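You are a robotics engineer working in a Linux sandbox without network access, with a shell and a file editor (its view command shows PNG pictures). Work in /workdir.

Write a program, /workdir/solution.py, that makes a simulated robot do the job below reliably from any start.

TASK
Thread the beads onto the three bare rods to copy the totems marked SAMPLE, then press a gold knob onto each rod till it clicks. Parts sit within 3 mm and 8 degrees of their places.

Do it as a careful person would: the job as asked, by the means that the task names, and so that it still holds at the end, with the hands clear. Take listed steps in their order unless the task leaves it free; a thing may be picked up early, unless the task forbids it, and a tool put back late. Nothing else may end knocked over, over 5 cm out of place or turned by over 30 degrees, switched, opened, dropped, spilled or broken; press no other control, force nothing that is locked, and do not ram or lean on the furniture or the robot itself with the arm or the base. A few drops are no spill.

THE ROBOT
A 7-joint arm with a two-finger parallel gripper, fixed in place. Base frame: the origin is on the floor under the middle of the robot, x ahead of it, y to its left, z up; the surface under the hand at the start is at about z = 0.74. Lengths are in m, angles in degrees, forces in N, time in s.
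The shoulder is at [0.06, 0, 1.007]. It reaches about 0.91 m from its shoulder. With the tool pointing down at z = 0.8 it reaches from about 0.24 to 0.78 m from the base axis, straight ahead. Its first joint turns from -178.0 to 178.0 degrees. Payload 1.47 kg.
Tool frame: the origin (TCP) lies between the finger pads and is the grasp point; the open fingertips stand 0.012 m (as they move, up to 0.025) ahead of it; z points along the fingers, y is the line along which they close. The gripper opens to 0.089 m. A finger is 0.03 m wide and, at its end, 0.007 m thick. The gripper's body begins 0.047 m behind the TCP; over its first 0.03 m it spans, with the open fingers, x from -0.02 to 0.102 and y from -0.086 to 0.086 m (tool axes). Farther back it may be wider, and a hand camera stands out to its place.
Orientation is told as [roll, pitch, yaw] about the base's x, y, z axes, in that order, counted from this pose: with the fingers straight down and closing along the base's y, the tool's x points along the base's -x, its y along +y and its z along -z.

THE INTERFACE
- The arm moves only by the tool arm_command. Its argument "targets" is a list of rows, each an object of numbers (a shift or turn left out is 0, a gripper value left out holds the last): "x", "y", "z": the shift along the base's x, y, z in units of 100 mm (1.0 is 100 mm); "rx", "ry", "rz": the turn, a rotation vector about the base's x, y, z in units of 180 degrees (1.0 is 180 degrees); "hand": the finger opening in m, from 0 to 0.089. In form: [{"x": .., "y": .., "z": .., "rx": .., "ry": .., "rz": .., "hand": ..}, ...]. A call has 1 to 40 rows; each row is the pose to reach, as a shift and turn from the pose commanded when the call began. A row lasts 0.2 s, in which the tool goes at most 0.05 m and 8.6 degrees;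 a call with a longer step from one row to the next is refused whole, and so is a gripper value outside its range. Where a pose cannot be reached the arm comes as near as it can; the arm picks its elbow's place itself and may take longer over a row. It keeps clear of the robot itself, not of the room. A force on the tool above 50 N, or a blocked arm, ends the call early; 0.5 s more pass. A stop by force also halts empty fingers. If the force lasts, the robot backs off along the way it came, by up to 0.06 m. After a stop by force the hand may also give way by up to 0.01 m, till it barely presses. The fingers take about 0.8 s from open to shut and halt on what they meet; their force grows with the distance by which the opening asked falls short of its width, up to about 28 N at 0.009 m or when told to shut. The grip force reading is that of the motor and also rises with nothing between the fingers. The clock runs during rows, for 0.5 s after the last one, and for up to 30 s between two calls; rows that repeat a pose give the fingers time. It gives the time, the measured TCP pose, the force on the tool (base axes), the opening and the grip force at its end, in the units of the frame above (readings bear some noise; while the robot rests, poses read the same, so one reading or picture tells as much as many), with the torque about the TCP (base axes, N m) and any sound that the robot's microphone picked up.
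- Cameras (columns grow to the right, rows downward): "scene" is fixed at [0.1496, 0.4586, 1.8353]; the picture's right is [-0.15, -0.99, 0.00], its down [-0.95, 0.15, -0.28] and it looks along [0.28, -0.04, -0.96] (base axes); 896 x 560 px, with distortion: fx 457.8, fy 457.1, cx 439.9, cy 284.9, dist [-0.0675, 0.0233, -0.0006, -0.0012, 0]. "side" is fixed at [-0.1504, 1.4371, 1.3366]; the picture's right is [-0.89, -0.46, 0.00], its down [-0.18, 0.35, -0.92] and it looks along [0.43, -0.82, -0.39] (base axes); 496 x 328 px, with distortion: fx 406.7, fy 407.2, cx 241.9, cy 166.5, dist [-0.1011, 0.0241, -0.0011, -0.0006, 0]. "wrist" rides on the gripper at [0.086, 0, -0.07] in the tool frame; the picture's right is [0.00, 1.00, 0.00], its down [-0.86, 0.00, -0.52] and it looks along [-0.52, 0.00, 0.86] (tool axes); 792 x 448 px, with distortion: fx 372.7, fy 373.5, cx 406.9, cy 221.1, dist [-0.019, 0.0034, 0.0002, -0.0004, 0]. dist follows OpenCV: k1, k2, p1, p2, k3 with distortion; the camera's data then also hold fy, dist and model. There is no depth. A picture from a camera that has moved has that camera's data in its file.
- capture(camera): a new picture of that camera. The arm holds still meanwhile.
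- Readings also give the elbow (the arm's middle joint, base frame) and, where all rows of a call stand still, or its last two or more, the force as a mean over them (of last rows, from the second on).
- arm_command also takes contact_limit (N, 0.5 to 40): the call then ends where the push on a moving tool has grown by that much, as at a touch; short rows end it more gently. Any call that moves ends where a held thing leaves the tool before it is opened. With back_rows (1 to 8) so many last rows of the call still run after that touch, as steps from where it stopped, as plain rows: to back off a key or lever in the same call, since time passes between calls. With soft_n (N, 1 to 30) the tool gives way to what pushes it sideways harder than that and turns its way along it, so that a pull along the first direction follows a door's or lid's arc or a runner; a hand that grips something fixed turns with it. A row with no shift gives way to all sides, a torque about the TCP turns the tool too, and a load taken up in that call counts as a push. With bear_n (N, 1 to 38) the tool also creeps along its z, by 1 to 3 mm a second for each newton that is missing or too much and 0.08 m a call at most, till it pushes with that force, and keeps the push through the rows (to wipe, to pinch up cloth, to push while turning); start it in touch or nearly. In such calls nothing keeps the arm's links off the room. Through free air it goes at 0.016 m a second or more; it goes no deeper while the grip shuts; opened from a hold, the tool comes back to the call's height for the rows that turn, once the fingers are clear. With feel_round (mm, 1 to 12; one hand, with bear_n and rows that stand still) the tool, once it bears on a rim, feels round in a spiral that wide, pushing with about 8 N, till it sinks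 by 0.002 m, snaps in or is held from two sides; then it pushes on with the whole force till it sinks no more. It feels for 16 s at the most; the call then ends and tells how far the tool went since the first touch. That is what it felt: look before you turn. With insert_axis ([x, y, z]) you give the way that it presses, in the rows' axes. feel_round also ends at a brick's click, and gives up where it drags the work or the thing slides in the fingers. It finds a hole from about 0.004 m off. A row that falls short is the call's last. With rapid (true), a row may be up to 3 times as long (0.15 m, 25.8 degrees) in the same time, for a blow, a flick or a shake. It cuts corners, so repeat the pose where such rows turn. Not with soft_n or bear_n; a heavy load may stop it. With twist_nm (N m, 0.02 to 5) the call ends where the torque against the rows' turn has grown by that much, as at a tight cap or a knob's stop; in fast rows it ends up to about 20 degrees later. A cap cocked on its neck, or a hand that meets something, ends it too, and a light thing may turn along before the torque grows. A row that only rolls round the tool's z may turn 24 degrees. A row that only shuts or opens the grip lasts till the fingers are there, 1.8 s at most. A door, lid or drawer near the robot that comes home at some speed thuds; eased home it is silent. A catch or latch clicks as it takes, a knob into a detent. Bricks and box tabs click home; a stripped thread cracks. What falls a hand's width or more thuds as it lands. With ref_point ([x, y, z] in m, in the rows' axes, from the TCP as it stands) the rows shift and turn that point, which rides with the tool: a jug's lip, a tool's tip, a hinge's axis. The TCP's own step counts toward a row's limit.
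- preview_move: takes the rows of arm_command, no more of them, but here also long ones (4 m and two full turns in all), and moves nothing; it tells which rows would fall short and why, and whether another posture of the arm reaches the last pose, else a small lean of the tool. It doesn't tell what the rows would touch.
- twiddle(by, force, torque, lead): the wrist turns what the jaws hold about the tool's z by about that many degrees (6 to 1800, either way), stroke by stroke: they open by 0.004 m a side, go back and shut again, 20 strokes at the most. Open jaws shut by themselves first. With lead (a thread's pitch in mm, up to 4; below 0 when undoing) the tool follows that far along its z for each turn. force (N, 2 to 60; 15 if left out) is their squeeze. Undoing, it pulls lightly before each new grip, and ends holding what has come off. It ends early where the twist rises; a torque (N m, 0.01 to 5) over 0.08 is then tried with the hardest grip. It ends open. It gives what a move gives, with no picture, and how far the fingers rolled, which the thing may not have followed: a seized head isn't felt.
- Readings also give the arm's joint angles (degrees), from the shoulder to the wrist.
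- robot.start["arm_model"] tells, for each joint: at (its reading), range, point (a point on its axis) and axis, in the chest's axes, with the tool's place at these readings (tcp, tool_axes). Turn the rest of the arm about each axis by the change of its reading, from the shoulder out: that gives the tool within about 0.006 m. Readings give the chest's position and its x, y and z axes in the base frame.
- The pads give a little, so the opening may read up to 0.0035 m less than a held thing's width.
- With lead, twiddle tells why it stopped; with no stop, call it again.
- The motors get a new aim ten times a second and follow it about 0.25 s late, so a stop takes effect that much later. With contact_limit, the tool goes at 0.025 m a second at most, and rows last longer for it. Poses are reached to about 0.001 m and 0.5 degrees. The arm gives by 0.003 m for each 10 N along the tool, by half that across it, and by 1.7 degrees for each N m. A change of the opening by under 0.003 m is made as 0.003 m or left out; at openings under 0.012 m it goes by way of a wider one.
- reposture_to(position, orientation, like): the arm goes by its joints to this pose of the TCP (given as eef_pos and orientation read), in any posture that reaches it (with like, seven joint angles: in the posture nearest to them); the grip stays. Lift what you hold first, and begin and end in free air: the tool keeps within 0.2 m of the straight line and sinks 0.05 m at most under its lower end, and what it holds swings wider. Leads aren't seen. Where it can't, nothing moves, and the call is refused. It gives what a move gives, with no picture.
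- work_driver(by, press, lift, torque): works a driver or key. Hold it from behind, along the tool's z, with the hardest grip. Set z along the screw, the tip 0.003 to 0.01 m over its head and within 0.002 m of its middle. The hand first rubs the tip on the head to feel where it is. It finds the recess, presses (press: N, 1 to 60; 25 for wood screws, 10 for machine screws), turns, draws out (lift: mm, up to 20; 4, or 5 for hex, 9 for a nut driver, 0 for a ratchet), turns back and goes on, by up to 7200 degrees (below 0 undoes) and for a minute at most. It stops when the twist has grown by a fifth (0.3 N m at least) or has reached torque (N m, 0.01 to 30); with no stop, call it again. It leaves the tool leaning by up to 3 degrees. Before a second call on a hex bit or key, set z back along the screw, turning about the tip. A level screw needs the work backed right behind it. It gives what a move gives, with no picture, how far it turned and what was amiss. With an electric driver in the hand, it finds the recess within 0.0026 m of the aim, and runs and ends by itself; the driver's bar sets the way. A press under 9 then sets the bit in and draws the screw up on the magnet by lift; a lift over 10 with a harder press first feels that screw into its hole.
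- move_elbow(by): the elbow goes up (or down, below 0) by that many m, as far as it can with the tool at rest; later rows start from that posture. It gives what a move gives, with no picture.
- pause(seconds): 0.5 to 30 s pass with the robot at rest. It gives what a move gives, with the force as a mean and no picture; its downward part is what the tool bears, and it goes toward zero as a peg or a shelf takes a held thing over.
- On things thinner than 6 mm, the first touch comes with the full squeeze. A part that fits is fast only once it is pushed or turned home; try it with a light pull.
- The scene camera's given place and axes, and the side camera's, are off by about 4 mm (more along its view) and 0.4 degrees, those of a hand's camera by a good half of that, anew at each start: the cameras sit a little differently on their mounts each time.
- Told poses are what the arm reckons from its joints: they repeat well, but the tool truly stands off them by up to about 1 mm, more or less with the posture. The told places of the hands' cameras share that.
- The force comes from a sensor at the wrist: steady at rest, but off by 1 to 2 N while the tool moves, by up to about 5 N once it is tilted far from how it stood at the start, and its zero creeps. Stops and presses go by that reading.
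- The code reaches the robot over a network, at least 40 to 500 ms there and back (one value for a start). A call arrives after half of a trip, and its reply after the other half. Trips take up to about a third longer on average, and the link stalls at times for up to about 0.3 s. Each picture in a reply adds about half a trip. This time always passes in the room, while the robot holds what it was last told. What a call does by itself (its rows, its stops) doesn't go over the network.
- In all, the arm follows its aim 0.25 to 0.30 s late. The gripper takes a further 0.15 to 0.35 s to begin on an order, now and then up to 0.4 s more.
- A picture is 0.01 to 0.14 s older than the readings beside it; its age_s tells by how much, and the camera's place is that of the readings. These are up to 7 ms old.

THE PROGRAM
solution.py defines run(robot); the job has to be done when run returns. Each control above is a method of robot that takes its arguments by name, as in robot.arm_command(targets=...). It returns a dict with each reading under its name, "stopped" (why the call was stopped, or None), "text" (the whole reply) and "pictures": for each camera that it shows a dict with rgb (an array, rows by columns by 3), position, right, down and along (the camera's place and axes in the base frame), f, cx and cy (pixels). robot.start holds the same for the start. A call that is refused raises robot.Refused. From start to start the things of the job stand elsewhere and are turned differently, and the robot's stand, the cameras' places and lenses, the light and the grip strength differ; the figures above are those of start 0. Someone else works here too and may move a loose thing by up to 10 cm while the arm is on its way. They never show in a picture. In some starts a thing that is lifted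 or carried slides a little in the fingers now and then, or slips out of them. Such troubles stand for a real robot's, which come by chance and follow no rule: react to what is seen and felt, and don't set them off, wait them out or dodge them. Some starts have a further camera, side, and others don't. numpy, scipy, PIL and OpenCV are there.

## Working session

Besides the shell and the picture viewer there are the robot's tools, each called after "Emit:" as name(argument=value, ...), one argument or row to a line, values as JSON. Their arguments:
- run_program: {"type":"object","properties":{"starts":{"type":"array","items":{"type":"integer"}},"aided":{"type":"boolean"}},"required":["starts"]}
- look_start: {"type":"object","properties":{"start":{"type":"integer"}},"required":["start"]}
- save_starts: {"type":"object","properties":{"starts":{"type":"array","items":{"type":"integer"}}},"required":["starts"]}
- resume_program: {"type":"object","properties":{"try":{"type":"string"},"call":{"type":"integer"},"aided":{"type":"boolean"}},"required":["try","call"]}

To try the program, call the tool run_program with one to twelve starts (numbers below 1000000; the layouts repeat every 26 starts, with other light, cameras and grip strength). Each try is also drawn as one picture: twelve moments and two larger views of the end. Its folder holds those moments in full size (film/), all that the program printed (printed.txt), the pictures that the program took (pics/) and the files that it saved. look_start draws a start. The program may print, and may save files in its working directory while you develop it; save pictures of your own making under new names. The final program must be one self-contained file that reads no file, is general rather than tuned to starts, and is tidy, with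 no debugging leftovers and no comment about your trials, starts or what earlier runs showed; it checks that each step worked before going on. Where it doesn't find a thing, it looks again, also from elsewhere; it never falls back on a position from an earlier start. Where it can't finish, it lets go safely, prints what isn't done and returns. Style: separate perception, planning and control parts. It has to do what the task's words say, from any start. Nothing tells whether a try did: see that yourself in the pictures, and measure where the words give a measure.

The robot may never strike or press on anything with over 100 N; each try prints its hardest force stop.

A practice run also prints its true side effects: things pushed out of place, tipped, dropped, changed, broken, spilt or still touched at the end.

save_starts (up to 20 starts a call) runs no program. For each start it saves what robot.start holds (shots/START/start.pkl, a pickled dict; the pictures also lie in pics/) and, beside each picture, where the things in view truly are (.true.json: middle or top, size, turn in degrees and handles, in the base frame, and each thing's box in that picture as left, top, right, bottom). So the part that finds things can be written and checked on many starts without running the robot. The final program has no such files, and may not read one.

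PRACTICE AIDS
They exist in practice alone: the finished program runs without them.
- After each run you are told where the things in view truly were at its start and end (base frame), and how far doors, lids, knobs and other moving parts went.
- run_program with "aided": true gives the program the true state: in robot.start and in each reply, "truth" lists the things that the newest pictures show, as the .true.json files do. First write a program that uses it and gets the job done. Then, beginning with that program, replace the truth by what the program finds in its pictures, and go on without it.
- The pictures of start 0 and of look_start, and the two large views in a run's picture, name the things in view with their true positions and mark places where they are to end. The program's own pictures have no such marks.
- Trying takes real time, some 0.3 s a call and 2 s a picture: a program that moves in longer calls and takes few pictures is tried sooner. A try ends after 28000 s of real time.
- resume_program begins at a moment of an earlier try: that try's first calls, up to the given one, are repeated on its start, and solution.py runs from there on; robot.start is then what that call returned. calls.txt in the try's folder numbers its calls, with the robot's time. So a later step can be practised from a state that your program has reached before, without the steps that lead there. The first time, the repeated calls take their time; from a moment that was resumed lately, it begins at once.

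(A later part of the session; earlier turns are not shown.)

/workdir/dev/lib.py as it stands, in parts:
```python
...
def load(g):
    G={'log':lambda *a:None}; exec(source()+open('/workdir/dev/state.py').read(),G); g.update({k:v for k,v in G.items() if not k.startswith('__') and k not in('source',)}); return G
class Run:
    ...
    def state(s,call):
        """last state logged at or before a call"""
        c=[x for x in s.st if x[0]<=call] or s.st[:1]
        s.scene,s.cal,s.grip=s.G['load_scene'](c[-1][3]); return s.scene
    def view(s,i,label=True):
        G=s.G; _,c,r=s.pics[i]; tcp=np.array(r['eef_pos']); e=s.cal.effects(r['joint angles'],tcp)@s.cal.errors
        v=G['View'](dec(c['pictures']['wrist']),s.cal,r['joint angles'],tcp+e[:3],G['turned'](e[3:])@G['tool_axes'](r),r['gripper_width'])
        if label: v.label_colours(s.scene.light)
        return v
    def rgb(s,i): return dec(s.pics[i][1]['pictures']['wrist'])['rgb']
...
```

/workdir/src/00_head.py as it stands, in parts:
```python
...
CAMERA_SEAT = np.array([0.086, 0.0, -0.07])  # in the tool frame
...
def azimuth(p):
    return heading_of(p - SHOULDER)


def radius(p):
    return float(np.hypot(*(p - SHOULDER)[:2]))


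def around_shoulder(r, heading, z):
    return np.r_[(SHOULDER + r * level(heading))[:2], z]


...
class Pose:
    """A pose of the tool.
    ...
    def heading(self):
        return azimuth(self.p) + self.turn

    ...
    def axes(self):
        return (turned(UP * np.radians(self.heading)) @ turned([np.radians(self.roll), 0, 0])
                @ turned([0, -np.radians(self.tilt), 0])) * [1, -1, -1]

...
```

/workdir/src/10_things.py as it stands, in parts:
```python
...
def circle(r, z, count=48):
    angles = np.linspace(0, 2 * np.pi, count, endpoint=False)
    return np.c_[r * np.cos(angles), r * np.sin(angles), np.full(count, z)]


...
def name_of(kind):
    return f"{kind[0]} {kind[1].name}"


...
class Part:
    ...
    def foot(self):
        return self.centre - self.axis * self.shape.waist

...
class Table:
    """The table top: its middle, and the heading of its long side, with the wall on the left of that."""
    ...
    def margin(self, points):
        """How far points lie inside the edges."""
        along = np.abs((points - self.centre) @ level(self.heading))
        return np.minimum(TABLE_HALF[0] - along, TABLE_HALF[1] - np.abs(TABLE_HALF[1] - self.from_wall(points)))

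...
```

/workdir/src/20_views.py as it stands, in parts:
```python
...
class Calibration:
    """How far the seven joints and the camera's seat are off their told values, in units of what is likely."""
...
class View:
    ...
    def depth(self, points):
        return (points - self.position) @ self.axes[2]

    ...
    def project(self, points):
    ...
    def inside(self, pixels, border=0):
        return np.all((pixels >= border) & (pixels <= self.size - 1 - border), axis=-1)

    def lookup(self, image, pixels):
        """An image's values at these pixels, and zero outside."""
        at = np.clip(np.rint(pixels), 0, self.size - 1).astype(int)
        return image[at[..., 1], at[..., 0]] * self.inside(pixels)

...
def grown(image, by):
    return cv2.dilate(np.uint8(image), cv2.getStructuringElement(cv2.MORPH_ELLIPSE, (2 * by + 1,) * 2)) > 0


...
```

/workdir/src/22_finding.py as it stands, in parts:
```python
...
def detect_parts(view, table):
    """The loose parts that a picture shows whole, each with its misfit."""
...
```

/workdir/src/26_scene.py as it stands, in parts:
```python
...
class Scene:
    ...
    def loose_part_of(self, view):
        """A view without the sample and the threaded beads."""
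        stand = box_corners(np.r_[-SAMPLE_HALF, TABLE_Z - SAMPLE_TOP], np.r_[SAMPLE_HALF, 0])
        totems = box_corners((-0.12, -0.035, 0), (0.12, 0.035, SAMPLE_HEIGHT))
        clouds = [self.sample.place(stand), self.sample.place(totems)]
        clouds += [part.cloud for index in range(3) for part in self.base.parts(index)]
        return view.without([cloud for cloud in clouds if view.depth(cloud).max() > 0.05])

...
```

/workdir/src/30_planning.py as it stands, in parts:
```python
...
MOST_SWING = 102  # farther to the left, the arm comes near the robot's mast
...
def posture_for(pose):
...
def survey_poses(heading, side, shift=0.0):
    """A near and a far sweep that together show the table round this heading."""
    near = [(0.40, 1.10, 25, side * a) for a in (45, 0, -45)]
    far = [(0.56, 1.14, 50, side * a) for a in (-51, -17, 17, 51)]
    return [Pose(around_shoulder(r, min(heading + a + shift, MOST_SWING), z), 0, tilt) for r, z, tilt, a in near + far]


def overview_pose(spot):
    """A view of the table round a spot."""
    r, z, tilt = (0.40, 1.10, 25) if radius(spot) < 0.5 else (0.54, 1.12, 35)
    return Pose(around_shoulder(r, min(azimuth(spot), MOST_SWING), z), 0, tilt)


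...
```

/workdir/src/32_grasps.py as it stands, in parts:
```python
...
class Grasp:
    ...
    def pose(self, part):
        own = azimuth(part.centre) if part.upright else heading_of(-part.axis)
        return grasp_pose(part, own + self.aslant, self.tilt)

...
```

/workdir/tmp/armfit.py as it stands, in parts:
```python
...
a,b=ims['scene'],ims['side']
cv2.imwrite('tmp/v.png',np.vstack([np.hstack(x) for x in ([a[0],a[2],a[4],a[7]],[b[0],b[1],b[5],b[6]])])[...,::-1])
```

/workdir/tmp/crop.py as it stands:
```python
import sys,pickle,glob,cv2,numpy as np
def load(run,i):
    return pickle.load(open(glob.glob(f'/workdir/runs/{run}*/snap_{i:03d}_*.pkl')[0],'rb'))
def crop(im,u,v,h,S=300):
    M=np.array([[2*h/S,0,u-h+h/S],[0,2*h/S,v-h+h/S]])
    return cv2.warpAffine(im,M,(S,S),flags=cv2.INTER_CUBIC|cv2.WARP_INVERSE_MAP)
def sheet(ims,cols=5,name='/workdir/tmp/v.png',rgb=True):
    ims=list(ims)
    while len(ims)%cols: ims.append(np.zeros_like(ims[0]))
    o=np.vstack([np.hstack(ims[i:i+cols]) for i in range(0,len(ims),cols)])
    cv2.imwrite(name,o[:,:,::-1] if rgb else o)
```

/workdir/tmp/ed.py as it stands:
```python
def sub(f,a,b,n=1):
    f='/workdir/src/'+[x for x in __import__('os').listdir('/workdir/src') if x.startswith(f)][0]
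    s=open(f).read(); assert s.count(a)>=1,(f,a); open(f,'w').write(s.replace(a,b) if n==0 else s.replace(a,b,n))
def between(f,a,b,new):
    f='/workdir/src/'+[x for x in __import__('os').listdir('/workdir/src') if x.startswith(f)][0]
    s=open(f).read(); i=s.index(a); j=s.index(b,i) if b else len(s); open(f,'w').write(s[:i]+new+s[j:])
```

Emit:
run_program(
  starts=[127,128,129,135,144,145,146,147],
  aided=true,
)

```text
start 127: the program ran to its end; ended at 935 s after 542 calls; force stops 0; side effects: none; picture: runs/026_start127/film.png
truly, at the start (base frame, m): totem base middle [0.499, 0.266, 0.829], turned -52.0 degrees; green bell bead middle [0.36, 0.162, 0.752], turned -45.0 degrees; white ball bead middle [0.784, 0.074, 0.756], turned -119.0 degrees; pink disc bead middle [0.513, -0.022, 0.746], turned -137.0 degrees; yellow barrel bead middle [0.416, 0.217, 0.754], turned 61.0 degrees; blue diamond bead middle [0.585, 0.013, 0.752], turned -37.0 degrees; blue bell bead middle [0.325, 0.373, 0.752], turned 107.0 degrees; yellow disc bead middle [0.58, -0.1, 0.746], turned 123.0 degrees; red ball bead middle [0.307, 0.68, 0.756], turned 147.0 degrees; white disc bead middle [0.557, 0.373, 0.746], turned 117.0 degrees; green barrel bead middle [0.41, 0.426, 0.754], turned -91.0 degrees; pink diamond bead middle [0.82, 0.232, 0.752], turned 46.0 degrees; blue disc bead middle [0.693, 0.393, 0.746], turned -3.0 degrees; orange bell bead middle [0.632, -0.042, 0.752], turned -35.0 degrees; blue barrel bead middle [0.123, 0.43, 0.754], turned -11.0 degrees; white diamond bead middle [0.639, 0.157, 0.752], turned -21.0 degrees
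truly, at the end (base frame, m): totem base middle [0.499, 0.266, 0.829], turned -52.0 degrees; green bell bead middle [0.447, 0.333, 0.772], turned 5.0 degrees; white ball bead middle [0.447, 0.334, 0.8], turned -133.0 degrees; pink disc bead middle [0.447, 0.333, 0.822], turned -47.0 degrees; yellow barrel bead middle [0.447, 0.333, 0.842], turned 69.0 degrees; blue diamond bead middle [0.447, 0.333, 0.868], turned -41.0 degrees; blue bell bead middle [0.5, 0.267, 0.772], turned 88.0 degrees; yellow disc bead middle [0.499, 0.267, 0.79], turned 165.0 degrees; red ball bead middle [0.499, 0.267, 0.812], turned 113.0 degrees; white disc bead middle [0.499, 0.267, 0.834], turned 109.0 degrees; green barrel bead middle [0.5, 0.266, 0.854], turned -114.0 degrees; pink diamond bead middle [0.5, 0.266, 0.88], turned 30.0 degrees; blue disc bead middle [0.499, 0.267, 0.898], turned -3.0 degrees; orange bell bead middle [0.552, 0.199, 0.772], turned -31.0 degrees; blue barrel bead middle [0.551, 0.199, 0.798], turned -73.0 degrees; white diamond bead middle [0.552, 0.199, 0.824], turned -14.0 degrees
All three totems are built and their knobs have clicked.

start 128: the program ran to its end; ended at 737 s after 531 calls; force stops 0; side effects: none; picture: runs/026_start128/film.png
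truly, at the start (base frame, m): totem base middle [0.53, 0.1, 0.829], turned -90.0 degrees; green bell bead middle [0.631, 0.264, 0.752], turned 32.0 degrees; white ball bead middle [0.558, -0.097, 0.756], turned -115.0 degrees; pink disc bead middle [0.541, -0.204, 0.746], turned -129.0 degrees; yellow barrel bead middle [0.369, 0.107, 0.754], turned -126.0 degrees; blue diamond bead middle [0.306, 0.082, 0.752], turned -92.0 degrees; blue bell bead middle [0.506, 0.375, 0.752], turned -140.0 degrees; yellow disc bead middle [0.773, -0.08, 0.746], turned 123.0 degrees; red ball bead middle [0.627, 0.412, 0.756], turned -83.0 degrees; white disc bead middle [0.339, 0.378, 0.746], turned 144.0 degrees; green barrel bead middle [0.609, 0.106, 0.754], turned 39.0 degrees; pink diamond bead middle [0.719, 0.075, 0.752], turned 24.0 degrees; blue disc bead middle [0.722, -0.186, 0.746], turned 87.0 degrees; orange bell bead middle [0.412, -0.029, 0.752], turned 177.0 degrees; blue barrel bead middle [0.492, 0.297, 0.754], turned 123.0 degrees; white diamond bead middle [0.439, -0.118, 0.752], turned 124.0 degrees
truly, at the end (base frame, m): totem base middle [0.53, 0.1, 0.829], turned -90.0 degrees; green bell bead middle [0.53, 0.185, 0.772], turned 48.0 degrees; white ball bead middle [0.53, 0.185, 0.8], turned -62.0 degrees; pink disc bead middle [0.53, 0.185, 0.822], turned -67.0 degrees; yellow barrel bead middle [0.53, 0.185, 0.842], turned -125.0 degrees; blue diamond bead middle [0.53, 0.185, 0.868], turned -74.0 degrees; blue bell bead middle [0.53, 0.1, 0.772], turned -169.0 degrees; yellow disc bead middle [0.53, 0.1, 0.79], turned 139.0 degrees; red ball bead middle [0.529, 0.1, 0.812], turned -112.0 degrees; white disc bead middle [0.53, 0.1, 0.834],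 turned 102.0 degrees; green barrel bead middle [0.53, 0.1, 0.854], turned 43.0 degrees; pink diamond bead middle [0.53, 0.1, 0.88], turned 28.0 degrees; blue disc bead middle [0.53, 0.1, 0.898], turned 114.0 degrees; orange bell bead middle [0.53, 0.015, 0.772], turned 125.0 degrees; blue barrel bead middle [0.53, 0.016, 0.798], turned 45.0 degrees; white diamond bead middle [0.53, 0.015, 0.824], turned 86.0 degrees
All three totems are built and their knobs have clicked.

start 129: the program ran to its end; ended at 836 s after 532 calls; force stops 0; side effects: none; picture: runs/026_start129/film.png
truly, at the start (base frame, m): totem base middle [0.343, 0.368, 0.829], turned -43.0 degrees; green bell bead middle [0.17, 0.363, 0.752], turned 11.0 degrees; white ball bead middle [0.553, 0.201, 0.756], turned -49.0 degrees; pink disc bead middle [0.469, 0.081, 0.746], turned 64.0 degrees; yellow barrel bead middle [0.491, 0.263, 0.754], turned -58.0 degrees; blue diamond bead middle [0.304, 0.207, 0.752], turned -64.0 degrees; blue bell bead middle [0.107, 0.504, 0.752], turned 170.0 degrees; yellow disc bead middle [0.513, 0.146, 0.746], turned -45.0 degrees; red ball bead middle [0.307, 0.654, 0.756], turned -149.0 degrees; white disc bead middle [0.051, 0.658, 0.746], turned -27.0 degrees; green barrel bead middle [0.251, 0.576, 0.754], turned -118.0 degrees; pink diamond bead middle [0.482, 0.359, 0.752], turned -57.0 degrees; blue disc bead middle [0.572, 0.434, 0.746], turned -139.0 degrees; orange bell bead middle [0.42, 0.184, 0.752], turned -11.0 degrees; blue barrel bead middle [0.192, 0.679, 0.754], turned 103.0 degrees; white diamond bead middle [0.5, 0.508, 0.752], turned 92.0 degrees
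truly, at the end (base frame, m): totem base middle [0.343, 0.368, 0.829], turned -43.0 degrees; green bell bead middle [0.28, 0.426, 0.772], turned 18.0 degrees; white ball bead middle [0.28, 0.426, 0.8], turned 4.0 degrees; pink disc bead middle [0.28, 0.426, 0.822], turned 133.0 degrees; yellow barrel bead middle [0.281, 0.426, 0.842], turned -27.0 degrees; blue diamond bead middle [0.281, 0.426, 0.868], turned -26.0 degrees; blue bell bead middle [0.343, 0.368, 0.772], turned 137.0 degrees; yellow disc bead middle [0.343, 0.368, 0.79], turned -9.0 degrees; red ball bead middle [0.343, 0.368, 0.812], turned 156.0 degrees; white disc bead middle [0.343, 0.368, 0.834], turned -68.0 degrees; green barrel bead middle [0.343, 0.367, 0.854], turned -140.0 degrees; pink diamond bead middle [0.342, 0.368, 0.88], turned -46.0 degrees; blue disc bead middle [0.343, 0.368, 0.898], turned -126.0 degrees; orange bell bead middle [0.405, 0.311, 0.772], turned -39.0 degrees; blue barrel bead middle [0.405, 0.309, 0.798], turned 22.0 degrees; white diamond bead middle [0.405, 0.31, 0.824], turned 38.0 degrees
All three totems are built and their knobs have clicked.

start 135: the program ran to its end; ended at 894 s after 614 calls; force stops 0; side effects: none; picture: runs/026_start135/film.png
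truly, at the start (base frame, m): totem base middle [0.437, 0.3, 0.829], turned -88.0 degrees; green bell bead middle [0.503, 0.683, 0.752], turned 47.0 degrees; white ball bead middle [0.536, 0.215, 0.756], turned -153.0 degrees; pink disc bead middle [0.363, 0.042, 0.746], turned 18.0 degrees; yellow barrel bead middle [0.298, 0.112, 0.754], turned 24.0 degrees; blue diamond bead middle [0.451, 0.119, 0.752], turned 6.0 degrees; blue bell bead middle [0.414, 0.476, 0.752], turned 23.0 degrees; yellow disc bead middle [0.561, -0.073, 0.746], turned -93.0 degrees; red ball bead middle [0.303, 0.195, 0.756], turned 2.0 degrees; white disc bead middle [0.231, 0.534, 0.746], turned -111.0 degrees; green barrel bead middle [0.516, 0.504, 0.754], turned -155.0 degrees; pink diamond bead middle [0.285, 0.036, 0.752], turned -87.0 degrees; blue disc bead middle [0.64, 0.098, 0.746], turned 166.0 degrees; orange bell bead middle [0.304, 0.303, 0.752], turned -2.0 degrees; blue barrel bead middle [0.525, 0.406, 0.754], turned 112.0 degrees; white diamond bead middle [0.547, 0.321, 0.752], turned -130.0 degrees
truly, at the end (base frame, m): totem base middle [0.437, 0.3, 0.829], turned -88.0 degrees; green bell bead middle [0.434, 0.385, 0.772], turned -22.0 degrees; white ball bead middle [0.435, 0.384, 0.8], turned -98.0 degrees; pink disc bead middle [0.435, 0.384, 0.822], turned 57.0 degrees; yellow barrel bead middle [0.435, 0.384, 0.842], turned 44.0 degrees; blue diamond bead middle [0.435, 0.385, 0.868], turned 78.0 degrees; blue bell bead middle [0.437, 0.3, 0.772], turned -7.0 degrees; yellow disc bead middle [0.438, 0.3, 0.79], turned -44.0 degrees; red ball bead middle [0.437, 0.299, 0.812], turned 6.0 degrees; white disc bead middle [0.437, 0.299, 0.834], turned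 -146.0 degrees; green barrel bead middle [0.437, 0.299, 0.854], turned -165.0 degrees; pink diamond bead middle [0.438, 0.299, 0.88], turned -48.0 degrees; blue disc bead middle [0.438, 0.3, 0.898], turned -165.0 degrees; orange bell bead middle [0.441, 0.214, 0.772], turned -13.0 degrees; blue barrel bead middle [0.441, 0.215, 0.798], turned 148.0 degrees; white diamond bead middle [0.44, 0.214, 0.824], turned -124.0 degrees
All three totems are built and their knobs have clicked.

start 144: the program ran to its end; ended at 788 s after 537 calls; force stops 0; side effects: none; picture: runs/026_start144/film.png
truly, at the start (base frame, m): totem base middle [0.556, -0.026, 0.829], turned 5.0 degrees; green bell bead middle [0.389, 0.285, 0.752], turned 176.0 degrees; white ball bead middle [0.491, -0.195, 0.756], turned 3.0 degrees; pink disc bead middle [0.664, -0.125, 0.746], turned -20.0 degrees; yellow barrel bead middle [0.391, 0.05, 0.754], turned -61.0 degrees; blue diamond bead middle [0.305, -0.038, 0.752], turned 17.0 degrees; blue bell bead middle [0.285, 0.238, 0.752], turned 122.0 degrees; yellow disc bead middle [0.375, -0.106, 0.746], turned 178.0 degrees; red ball bead middle [0.575, 0.097, 0.756], turned -18.0 degrees; white disc bead middle [0.292, 0.126, 0.746], turned -99.0 degrees; green barrel bead middle [0.421, 0.159, 0.754], turned -108.0 degrees; pink diamond bead middle [0.561, -0.14, 0.752], turned 0.0 degrees; blue disc bead middle [0.755, -0.196, 0.746], turned -70.0 degrees; orange bell bead middle [0.411, -0.316, 0.752], turned -6.0 degrees; blue barrel bead middle [0.575, 0.265, 0.754], turned -36.0 degrees; white diamond bead middle [0.595, -0.344, 0.752], turned 152.0 degrees
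truly, at the end (base frame, m): totem base middle [0.556, -0.026, 0.829], turned 5.0 degrees; green bell bead middle [0.641, -0.019, 0.772], turned 134.0 degrees; white ball bead middle [0.641, -0.019, 0.8], turned 28.0 degrees; pink disc bead middle [0.641, -0.019, 0.822], turned -13.0 degrees; yellow barrel bead middle [0.641, -0.019, 0.842], turned -72.0 degrees; blue diamond bead middle [0.641, -0.02, 0.868], turned 25.0 degrees; blue bell bead middle [0.556, -0.026, 0.772], turned 79.0 degrees; yellow disc bead middle [0.556, -0.027, 0.79], turned -170.0 degrees; red ball bead middle [0.556, -0.027, 0.812], turned -35.0 degrees; white disc bead middle [0.557, -0.026, 0.834], turned -128.0 degrees; green barrel bead middle [0.555, -0.026, 0.854], turned -132.0 degrees; pink diamond bead middle [0.557, -0.026, 0.88], turned 11.0 degrees; blue disc bead middle [0.556, -0.026, 0.898], turned -57.0 degrees; orange bell bead middle [0.472, -0.033, 0.772], turned -4.0 degrees; blue barrel bead middle [0.471, -0.032, 0.798], turned -79.0 degrees; white diamond bead middle [0.471, -0.032, 0.824], turned 142.0 degrees
All three totems are built and their knobs have clicked.

start 145: the program ran to its end; ended at 831 s after 562 calls; force stops 0; side effects: none; picture: runs/026_start145/film.png
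truly, at the start (base frame, m): totem base middle [0.48, 0.05, 0.829], turned -90.0 degrees; green bell bead middle [0.633, -0.023, 0.752], turned -52.0 degrees; white ball bead middle [0.318, -0.236, 0.756], turned -178.0 degrees; pink disc bead middle [0.33, -0.061, 0.746], turned 7.0 degrees; yellow barrel bead middle [0.565, 0.005, 0.754], turned 177.0 degrees; blue diamond bead middle [0.356, -0.15, 0.752], turned -56.0 degrees; blue bell bead middle [0.449, 0.251, 0.752], turned 70.0 degrees; yellow disc bead middle [0.572, -0.274, 0.746], turned 61.0 degrees; red ball bead middle [0.564, 0.152, 0.756], turned 127.0 degrees; white disc bead middle [0.486, 0.407, 0.746], turned -180.0 degrees; green barrel bead middle [0.451, 0.486, 0.754], turned -146.0 degrees; pink diamond bead middle [0.436, -0.199, 0.752], turned 16.0 degrees; blue disc bead middle [0.759, -0.011, 0.746], turned 114.0 degrees; orange bell bead middle [0.392, 0.088, 0.752], turned -173.0 degrees; blue barrel bead middle [0.7, 0.135, 0.754], turned -97.0 degrees; white diamond bead middle [0.517, -0.143, 0.752], turned 170.0 degrees
truly, at the end (base frame, m): totem base middle [0.48, 0.05, 0.829], turned -90.0 degrees; green bell bead middle [0.48, 0.134, 0.772], turned -20.0 degrees; white ball bead middle [0.48, 0.134, 0.8], turned -102.0 degrees; pink disc bead middle [0.48, 0.135, 0.822], turned 51.0 degrees; yellow barrel bead middle [0.479, 0.135, 0.842], turned -172.0 degrees; blue diamond bead middle [0.479, 0.135, 0.868], turned 2.0 degrees; blue bell bead middle [0.481, 0.05, 0.772], turned 39.0 degrees; yellow disc bead middle [0.48, 0.051, 0.79], turned 96.0 degrees; red ball bead middle [0.48, 0.05, 0.812], turned 113.0 degrees; white disc bead middle [0.48, 0.05, 0.834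], turned 144.0 degrees; green barrel bead middle [0.481, 0.05, 0.854], turned 172.0 degrees; pink diamond bead middle [0.479, 0.05, 0.88], turned 50.0 degrees; blue disc bead middle [0.48, 0.05, 0.898], turned 122.0 degrees; orange bell bead middle [0.48, -0.034, 0.772], turned -106.0 degrees; blue barrel bead middle [0.48, -0.035, 0.798], turned -173.0 degrees; white diamond bead middle [0.48, -0.035, 0.824], turned 140.0 degrees
All three totems are built and their knobs have clicked.

start 146: the program ran to its end; ended at 889 s after 559 calls; force stops 0; side effects: none; picture: runs/026_start146/film.png
truly, at the start (base frame, m): totem base middle [0.417, 0.333, 0.829], turned -81.0 degrees; green bell bead middle [0.288, 0.423, 0.752], turned -78.0 degrees; white ball bead middle [0.571, -0.061, 0.756], turned -89.0 degrees; pink disc bead middle [0.543, 0.212, 0.746], turned -179.0 degrees; yellow barrel bead middle [0.254, 0.275, 0.754], turned 75.0 degrees; blue diamond bead middle [0.253, 0.052, 0.752], turned 92.0 degrees; blue bell bead middle [0.413, 0.507, 0.752], turned -175.0 degrees; yellow disc bead middle [0.467, -0.077, 0.746], turned -74.0 degrees; red ball bead middle [0.572, 0.291, 0.756], turned -81.0 degrees; white disc bead middle [0.268, 0.538, 0.746], turned 171.0 degrees; green barrel bead middle [0.317, 0.327, 0.754], turned 177.0 degrees; pink diamond bead middle [0.319, 0.14, 0.752], turned 14.0 degrees; blue disc bead middle [0.69, 0.226, 0.746], turned -161.0 degrees; orange bell bead middle [0.396, 0.007, 0.752], turned 120.0 degrees; blue barrel bead middle [0.521, 0.655, 0.754], turned -143.0 degrees; white diamond bead middle [0.529, 0.034, 0.752], turned 109.0 degrees
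truly, at the end (base frame, m): totem base middle [0.418, 0.333, 0.829], turned -81.0 degrees; green bell bead middle [0.405, 0.416, 0.772], turned -92.0 degrees; white ball bead middle [0.404, 0.417, 0.8], turned -28.0 degrees; pink disc bead middle [0.404, 0.417, 0.822], turned -160.0 degrees; yellow barrel bead middle [0.404, 0.417, 0.842], turned 67.0 degrees; blue diamond bead middle [0.26, 0.067, 0.752], turned 97.0 degrees; blue bell bead middle [0.418, 0.333, 0.772], turned 160.0 degrees; yellow disc bead middle [0.418, 0.333, 0.79], turned -16.0 degrees; red ball bead middle [0.418, 0.333, 0.812], turned -68.0 degrees; white disc bead middle [0.418, 0.332, 0.834], turned 144.0 degrees; green barrel bead middle [0.418, 0.332, 0.854], turned 122.0 degrees; pink diamond bead middle [0.418, 0.332, 0.88], turned 32.0 degrees; blue disc bead middle [0.418, 0.333, 0.898], turned -138.0 degrees; orange bell bead middle [0.431, 0.249, 0.772], turned 83.0 degrees; blue barrel bead middle [0.43, 0.249, 0.798], turned -90.0 degrees; white diamond bead middle [0.431, 0.249, 0.824], turned 59.0 degrees
Not done: left totem: no loose blue diamond was found

start 147: the program ran to its end; ended at 874 s after 539 calls; force stops 0; side effects: none; picture: runs/026_start147/film.png
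truly, at the start (base frame, m): totem base middle [0.378, 0.516, 0.829], turned -108.0 degrees; green bell bead middle [0.323, 0.681, 0.752], turned -26.0 degrees; white ball bead middle [0.555, 0.496, 0.756], turned 40.0 degrees; pink disc bead middle [0.709, 0.168, 0.746], turned 46.0 degrees; yellow barrel bead middle [0.631, 0.231, 0.754], turned 135.0 degrees; blue diamond bead middle [0.183, 0.376, 0.752], turned -8.0 degrees; blue bell bead middle [-0.04, 0.591, 0.752], turned -101.0 degrees; yellow disc bead middle [0.483, 0.306, 0.746], turned 66.0 degrees; red ball bead middle [0.259, 0.33, 0.756], turned -104.0 degrees; white disc bead middle [0.119, 0.482, 0.746], turned 38.0 degrees; green barrel bead middle [0.335, 0.312, 0.754], turned 176.0 degrees; pink diamond bead middle [0.578, 0.174, 0.752], turned -22.0 degrees; blue disc bead middle [0.648, 0.392, 0.746], turned 168.0 degrees; orange bell bead middle [0.387, 0.242, 0.752], turned -102.0 degrees; blue barrel bead middle [0.169, 0.604, 0.754], turned -105.0 degrees; white diamond bead middle [0.556, 0.269, 0.752], turned -52.0 degrees
truly, at the end (base frame, m): totem base middle [0.378, 0.516, 0.829], turned -108.0 degrees; green bell bead middle [0.403, 0.597, 0.772], turned -63.0 degrees; white ball bead middle [0.403, 0.597, 0.8], turned 51.0 degrees; pink disc bead middle [0.404, 0.597, 0.822], turned 88.0 degrees; yellow barrel bead middle [0.404, 0.597, 0.842], turned 173.0 degrees; blue diamond bead middle [0.403, 0.597, 0.868], turned -81.0 degrees; blue bell bead middle [0.377, 0.516, 0.772], turned -140.0 degrees; yellow disc bead middle [0.377, 0.516, 0.79], turned 94.0 degrees; red ball bead middle [0.377, 0.516, 0.812], turned -109.0 degrees; white disc bead middle [0.377, 0.516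, 0.834], turned 14.0 degrees; green barrel bead middle [0.378, 0.516, 0.854], turned -177.0 degrees; pink diamond bead middle [0.378, 0.516, 0.88], turned 19.0 degrees; blue disc bead middle [0.378, 0.516, 0.898], turned -167.0 degrees; orange bell bead middle [0.352, 0.436, 0.772], turned -115.0 degrees; blue barrel bead middle [0.352, 0.436, 0.798], turned -160.0 degrees; white diamond bead middle [0.352, 0.436, 0.824], turned -51.0 degrees
All three totems are built and their knobs have clicked.
```

```bash
cd /workdir; python3 tmp/e.py 026
```

```text
== 026_start127
^^^ sample ok orbel. blbar{5:-0.0,-0.0 4N}. whdia. grdis. yebal. blbel.
 c163p39 HEARD thud yedis. rebal(t10){5:0.4,0.0 4N}. whdis{5:-0.5,0.2 4N}. grbar. pidia(t25). bldis(t15){5:-0.9,0.4 5N}. grbel. whbal(t10){6:-1.0,-0.7 4N}. pidis. yebar(t15). bldia. gokno(t30) press0.0 0.0 snap pressed0.1 -0.2 -1.6 -0.5 -0.9 15 gokno put gokno(t48){5:-0.7,0.2 2N} press0.0 0.0 snap pressed0.0 -0.2 -1.2 -0.8 -0.3 15 gokno put gokno(t48){6:1.1,0.1 2N} press0.0 0.0 snap pressed0.4 0.2 -2.0 -1.6 -1.7 17
== 026_start128
^^^^ sample ok grbel. whbal. pidis{6:-1.0,0.4 3N}. yebar. bldia. blbel.
 c167p39 HEARD thud yedis(t10). rebal{4:0.7,-0.3 0N}. whdis. grbar(t-10){4:0.6,0.4 2N}. pidia. bldis{7:-2.0,-0.8 4N}. orbel{4:0.6,-0.2 2N}. blbar{5:0.9,0.2 3N}. whdia{4:0.6,0.2 0N}. grdis. yebal. gokno(t48){5:-1.3,-0.3 3N} press0.0 0.0 snap pressed-0.2 0.4 -1.6 -0.4 0.1 15 gokno(t48)
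 c450p101 TROUBLE the gold knob can't be grasped as planned gokno(t30)^ press0.0 0.0 snap pressed-0.3 0.0 -1.5 -2.4 -0.6 16 gokno put gokno(t48)^{4:0.7,-0.2 0N} press0.0 0.0 snap pressed0.2 -0.5 -1.5 -2.3 -1.6 17
== 026_start129
^^^<c27p9 base 5.1 -0.2 m0.29> sample ok grbel. whbal. pidis{4:0.8,-0.4 2N}. yebar{5:0.2,-0.3 3N}. bldia. blbel.
 c162p39 HEARD thud yedis{7:-1.2,-0.2 4N}. rebal<c201p49 free 2.1>{6:-0.4,-0.1 4N}. whdis. grbar. pidia{6:-0.5,-0.1 4N}. bldis{6:-0.5,1.2 4N}. orbel. blbar{5:0.8,-0.0 2N}. whdia. grdis(t10){6:-0.6,-0.0 4N}. yebal{5:0.6,-0.4 1N}. gokno(t48){6:-1.6,0.8 4N} press0.0 0.0 snap pressed-0.3 0.4 -1.6 -1.0 -1.4 17 gokno(t48)^ press0.0 0.0 snap pressed0.1 0.1 -1.6 -0.4 -1.5 15 gokno put gokno(t48){5:0.4,-0.5 3N} press0.0 0.0 snap pressed-0.0 0.2 -1.6 -1.6 -1.1 17
== 026_start135
^^^<c27p9 base 2.5 2.4 m0.45> sample ok grbel(t30)<c42p14 base 0.2 -1.7 m0.77>{5:0.7,0.6 4N}. whbal
 c62p18 TROUBLE stopped in row 4: the held thing left the tool; the commanded pose is now the measured one
 c62p18 LOST [0.5358 0.2161 0.8303]
 c64p18 SEARCH white ball
 c67p19 SEARCH white ball^^^ whbal{4:0.9,0.5 0N}. pidis^. yebar. bldia
 c162p44 HEARD thud
 c162p44 TROUBLE stopped in row 6: the held thing left the tool; the commanded pose is now the measured one
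 c162p44 LOST [0.455 0.133 0.99]
 c164p44 SEARCH blue diamond bldia<c179p49 fit 0.15 off 3.5 2>{6:-0.2,-0.3 3N}. blbel.
 c212p54 HEARD thud yedis. rebal<c248p64 free 2.0>{5:0.1,0.2 4N}. whdis. grbar{4:0.8,-0.1 0N}. pidia(t-10)
 c308p77 TROUBLE the pink diamond is not where it was
 c309p77 SEARCH pink diamond
 c312p78 SEARCH pink diamond^ pidia^. bldis{4:0.9,-0.2 0N}. orbel. blbar. whdia. grdis. yebal<c474p119 free 2.4><c474p119 fit 0.22 off 3.1 1>{5:-0.9,-0.2 3N}. gokno(t30)^{4:0.1,-0.6 1N} press0.0 0.0 snap pressed0.5 0.5 -1.7 -1.5 -1.3 14 gokno(t36)^{5:0.8,0.3 2N} press0.0 0.0 snap pressed0.1 0.2 -1.4 -1.3 -1.4 16 gokno(t35) put
 c560p133 HEARD thud
 c560p133 TROUBLE stopped in row 6: the held thing left the tool; the commanded pose is now the measured one
 c560p133 LOST [0.6083 0.4852 0.9905]
 c562p133 SEARCH gold knob gokno(t28) put gokno(t48)^<c605p142 base -0.2 0.3 m0.86> press0.0 0.0 snap pressed-0.1 -0.1 -1.7 -1.8 -1.1 18
== 026_start144
^^^<c27p9 base -1.0 -3.5 m0.34> sample ok sample ok sample ok grbel{4:0.1,-0.9 1N}. whbal{5:0.7,-1.1 0N}. pidis{6:-0.7,-0.0 3N}. yebar. bldia(t-10). blbel^.
 c173p41 HEARD thud yedis^. rebal{5:0.6,-0.1 0N}. whdis^. grbar. pidia. bldis(t10){6:-0.7,0.8 4N}. orbel. blbar. whdia. grdis{4:-1.1,0.5 0N}. yebal. gokno(t48){4:1.0,-0.1 2N} press0.0 0.0 snap pressed-0.3 0.3 -1.7 -1.3 1.1 15 gokno(t48)^{5:-0.9,0.0 2N} press0.0 0.0 snap pressed-0.3 0.3 -1.5 -0.8 0.6 16 gokno^ put gokno(t48){4:-0.7,0.0 2N} press0.0 0.0 snap pressed-0.4 -0.2 -1.5 -1.1 1.2 17
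== 026_start145
^^^<c27p9 base 0.3 2.3 m0.40> sample ok grbel. whbal^{5:1.5,-0.1 3N}. pidis{4:-0.3,-0.6 0N}. yebar
 c104p28 TROUBLE the yellow barrel is not where it was yebar. bldia{5:0.6,0.5 2N}. blbel.
 c170p42 HEARD thud yedis. rebal(t-10)<c206p52 fit 0.54 off 1.2 4>{4:1.3,0.0 1N}. whdis. grbar^{4:0.5,-0.8 0N}. pidia. bldis. orbel(t35)^^{4:1.1,0.2 0N}. blbar. whdia. grdis. yebal{5:0.2,-1.0 4N}. gokno put gokno(t48) press0.0 0.0 snap pressed-0.1 -0.1 -1.4 -2.0 -0.6 16 gokno put gokno(t48) press0.0 0.0 snap pressed-0.1 -0.1 -1.8 -0.9 1.0 16 gokno(t10) put gokno(t48) press0.0 0.0 snap pressed-0.4 -0.2 -1.6 -1.7 -0.7 17
== 026_start146
^^^<c27p9 base 3.7 -1.2 m0.24> sample ok grbel. whbal{4:0.8,-0.1 0N}. pidis. yebar. bldia(t-18)
 c128p33 TROUBLE stopped in row 4: the held thing left the tool; the commanded pose is now the measured one
 c128p33 LOST [0.2663 0.0561 0.8327]
 c130p33 SEARCH blue diamond
 c133p34 SEARCH blue diamond^
 c149p41 SEARCH blue diamond^^^
 c167p48 SEARCH blue diamond^^^
 c185p55 SEARCH blue diamond
 c185p55 GIVEN UP 0 no loose blue diamond was found blbel.
 c206p59 HEARD thud yedis. rebal. whdis. grbar. pidia<c309p84 free 0.1><c309p84 fit 0.12 off 6.2 1>. bldis{5:-1.1,0.3 4N}. orbel^. blbar(t35)^<c380p100 free -1.6>.
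 c390p101 LOOK AGAIN whdia. grdis^{6:-0.8,0.3 4N}. yebal(t10){6:-0.6,-0.4 4N}. gokno put gokno(t48)^^ press0.0 0.0 snap pressed-0.5 -0.4 -1.3 -1.3 -0.7 15 gokno(t-10) put gokno(t48) press0.0 0.0 snap pressed0.0 -0.2 -1.5 -0.7 -1.2 16
== 026_start147
^^^^ sample ok grbel(t10){4:0.7,-0.2 1N}. whbal(t10). pidis(t10). yebar(t10). bldia(t10). blbel{4:0.8,-0.2 0N}.
 c163p39 HEARD thud yedis. rebal<c199p49 free 2.0>. whdis{4:0.6,-0.3 1N}. grbar. pidia. bldis(t10). orbel. blbar. whdia. grdis. yebal<c399p94 free 2.1>. gokno(t48){5:1.0,0.2 2N} press0.0 4.0 snap pressed-0.4 -0.3 -1.7 -1.1 -1.8 16 gokno put gokno(t48)^{4:0.8,-0.2 1N} press0.0 0.0 snap pressed-0.0 0.0 -1.7 -1.5 -1.8 16 gokno(t10) put gokno(t48)^ press0.0 0.0 snap pressed-0.1 -0.1 -1.6 -1.4 -1.5 15
```

```bash
cd /workdir; cat > tmp/t.py <<'E'
import sys,re; sys.path.insert(0,'dev')
from lib import *
G=load(globals()); R=Run(G,'026_start146'); s=R.state(133); P=np.array([0.26,0.067,0.752]); ims=[]
print('table',s.table, s.table.margin(P))
for i in range(33,56):
    v=R.view(i); px=v.project(P)
    if v.inside(px) and v.depth(P)>0:
        d=[(name_of(p.kind),round(e,2)) for p,e in detect_parts(s.loose_part_of(v),s.table) if np.linalg.norm(p.centre-P)<0.04]
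        print(i,px.round(),v.lookup(v.hidden,px),d)
        im=v.rgb.copy(); cv2.circle(im,tuple(np.int32(px)),40,(255,0,0),1); cv2.putText(im,str(i),(5,25),0,1,(255,255,0),2); ims.append(cv2.resize(im,None,fx=.6,fy=.6))
while len(ims)%3: ims.append(ims[0]*0)
cv2.imwrite('tmp/v.png',np.vstack([np.hstack(ims[i:i+3]) for i in range(0,len(ims),3)])[...,::-1])
E
python3 tmp/t.py
```

```text
table Table(centre=array([0.535, 0.3  , 0.74 ]), heading=-90.0) 0.07499999999999873
33 [366. 213.] False [('blue diamond', 0.29)]
34 [396. 369.] True []
35 [352. 376.] True []
36 [476. 384.] True []
42 [399. 370.] True []
43 [517. 409.] False []
49 [308. 400.] True []
50 [433. 369.] True []
51 [536. 432.] True []
```

View /workdir/tmp/v.png

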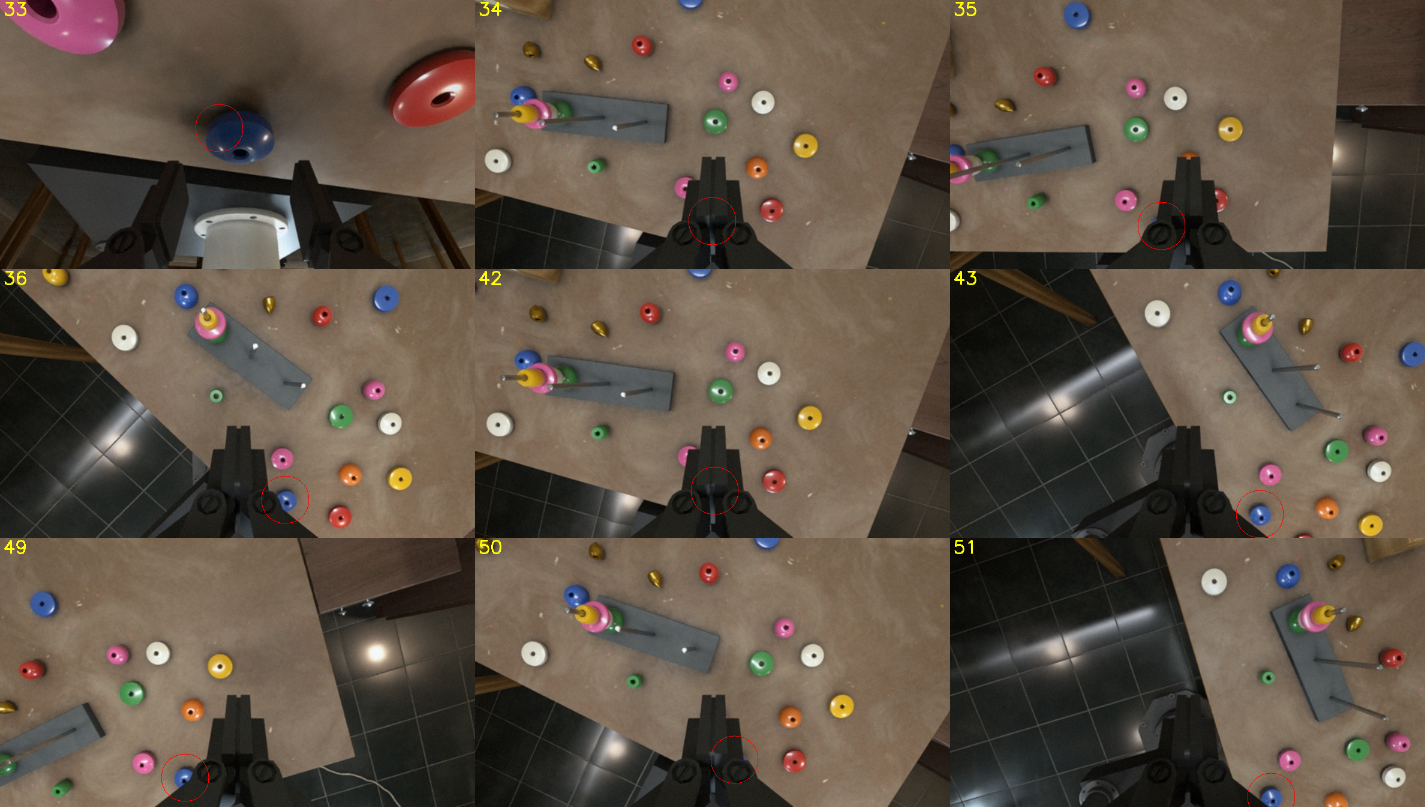

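```bash
cd /workdir; cat > tmp/cov.py <<'E'
import sys,re; sys.path.insert(0,'dev')
from lib import *
G=load(globals()); R=Run(G,'026_start146'); s=R.state(133); v0=R.view(34); 
hid=grown(v0.hidden,4); camR=v0.axes@v0.tool_axes  # camera axes in tool frame (rows)
def vis(pose,P):
    v=copy.copy(v0); v.calibration=Calibration(R.cal.model); v.told_position=pose.p+pose.axes@CAMERA_SEAT; v.told_axes=camR@pose.axes.T
    ok=np.ones(len(P),bool)
    for o in circle(0.026,0,8):
        px=v.project(P+o); ok&=v.inside(px,3)&~v.lookup(hid,px)&(v.depth(P)>0.05)
    return ok&(v.focal[0]/np.maximum(v.depth(P),1e-3)>420)
def draw(sets,heading,table):
    xs,ys=np.meshgrid(np.arange(1.1,-0.3,-0.005),np.arange(1.0,-0.7,-0.005),indexing='ij'); P=np.c_[xs.ravel(),ys.ravel(),np.full(xs.size,0.752)]
    on=(table.margin(P)>0.015)&(np.hypot(P[:,0]-0.06,P[:,1])<0.88); n=np.zeros(len(P),int); ims=[]; t=[]
    for poses in sets:
        for p in poses: n[on]+=vis(p,P[on])
        im=np.array([[255,0,0],[255,200,0],[0,160,0],[0,100,0]],np.uint8)[np.minimum(n,3)]*on[:,None]; ims.append(im.reshape(*xs.shape,3).astype(np.uint8)); t.append((round(np.mean(n[on]==0)*100,1),round(np.mean(n[on]<=1)*100,1)))
    return np.hstack(ims),t
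if __name__=='__main__':
    rows=[]
    for run in ('026_start146','026_start144','026_start147'):
        Q=Run(G,run); d=Q.st[-1][3]; h=azimuth(d['workplace']); table=Table(*d['table'])
        im,t=draw([survey_poses(h,1,sh) for sh in (0,17,-17)],h,table); rows.append(im); print(run,round(h),t)
    cv2.imwrite('tmp/v.png',np.vstack(rows)[...,::-1])
E
python3 tmp/cov.py
```

```text
026_start146 45 [(np.float64(7.6), np.float64(24.2)), (np.float64(6.6), np.float64(9.6)), (np.float64(5.6), np.float64(7.8))]
026_start144 -3 [(np.float64(3.2), np.float64(14.5)), (np.float64(2.5), np.float64(4.0)), (np.float64(2.3), np.float64(3.3))]
026_start147 52 [(np.float64(0.3), np.float64(8.3)), (np.float64(0.1), np.float64(0.5)), (np.float64(0.0), np.float64(0.2))]
```

View /workdir/tmp/v.png

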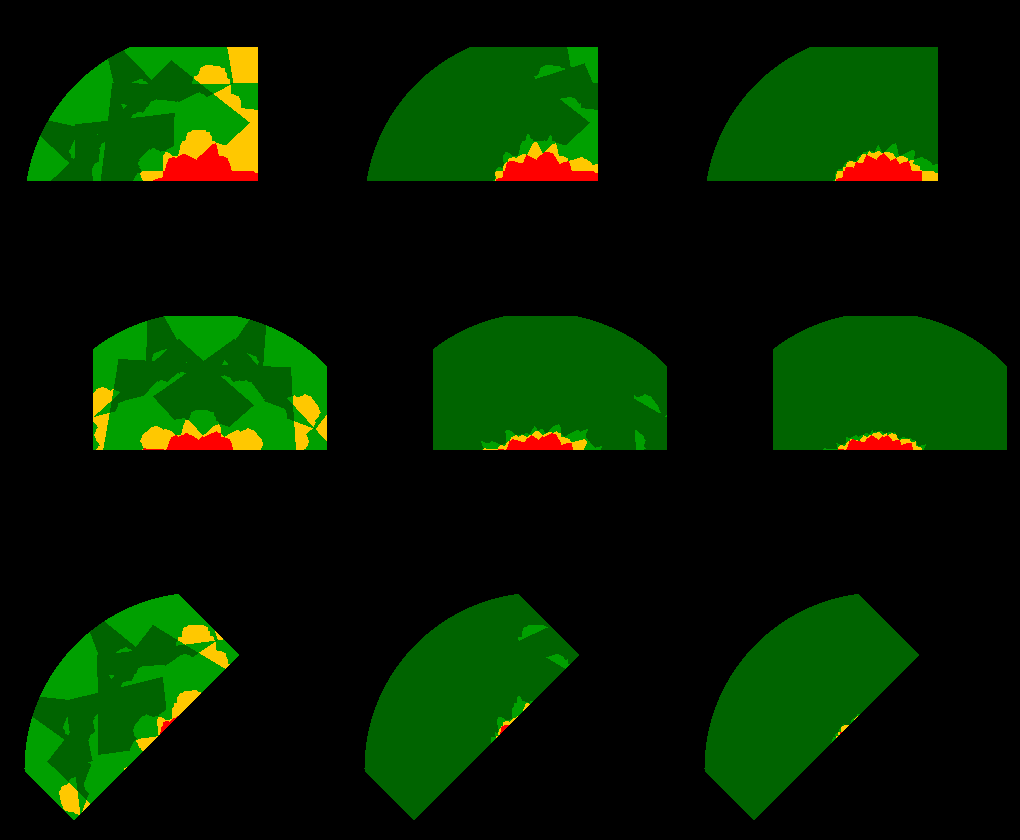

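```bash
cd /workdir; cat > tmp/p.py <<'E'
import sys; sys.path.insert(0,'tmp')
from ed import *
sub('30','''    """A near and a far sweep that together show the table round this heading."""
    near = [(0.40, 1.10, 25, side * a) for a in (45, 0, -45)]''','''    """A near and a far sweep that together show the table round this heading. Shifted ones also show the robot's foot."""
    near = [(0.40, 1.10, 0 if shift else 25, side * a) for a in (45, 0, -45)]''')
sub('30','''    r, z, tilt = (0.40, 1.10, 25) if radius(spot) < 0.5 else (0.54, 1.12, 35)
    return Pose(around_shoulder(r, min(azimuth(spot), MOST_SWING), z), 0, tilt)''','''    r, tilt = (np.interp(radius(spot), (0.3, 0.5, 0.7), values) for values in ((0.36, 0.42, 0.54), (0, 20, 35)))
    return Pose(around_shoulder(r, min(azimuth(spot), MOST_SWING), 1.11), 0, tilt)''')
E
python3 tmp/p.py; cat >> tmp/cov.py <<'E'
    for r in (0.2,0.3,0.4,0.5,0.6,0.7,0.8):
        sp=around_shoulder(r,20,0.752); p=overview_pose(sp); P=np.array([sp+circle(k,0,24) for k in (0.0,0.04,0.08,0.12,0.16)])
        print(r,round(posture_for(p).strain,2),[round(vis(p,q).mean(),2) for q in P])
    print([round(posture_for(p).strain,2) for p in survey_poses(40,1,17)])
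E
python3 tmp/cov.py | sed 's/np.float64//g'
```

```text
026_start146 45 [((7.6), (24.2)), ((0.0), (0.8)), ((0.0), (0.0))]
026_start144 -3 [((3.2), (14.5)), ((0.0), (0.2)), ((0.0), (0.0))]
026_start147 52 [((0.3), (8.3)), ((0.0), (0.0)), ((0.0), (0.0))]
0.2 0.0 [(1.0), (0.83), (0.71), (0.79), (0.79)]
0.3 0.0 [(1.0), (1.0), (1.0), (0.92), (0.62)]
0.4 0.0 [(1.0), (1.0), (1.0), (0.88), (0.62)]
0.5 0.0 [(1.0), (1.0), (1.0), (0.88), (0.62)]
0.6 0.0 [(1.0), (1.0), (1.0), (0.92), (0.71)]
0.7 0.0 [(1.0), (1.0), (1.0), (0.88), (0.88)]
0.8 0.0 [(1.0), (1.0), (0.79), (0.67), (0.62)]
[0.29, 0.0, 0.0, 0.71, 0.71, 0.71, 0.71]
```

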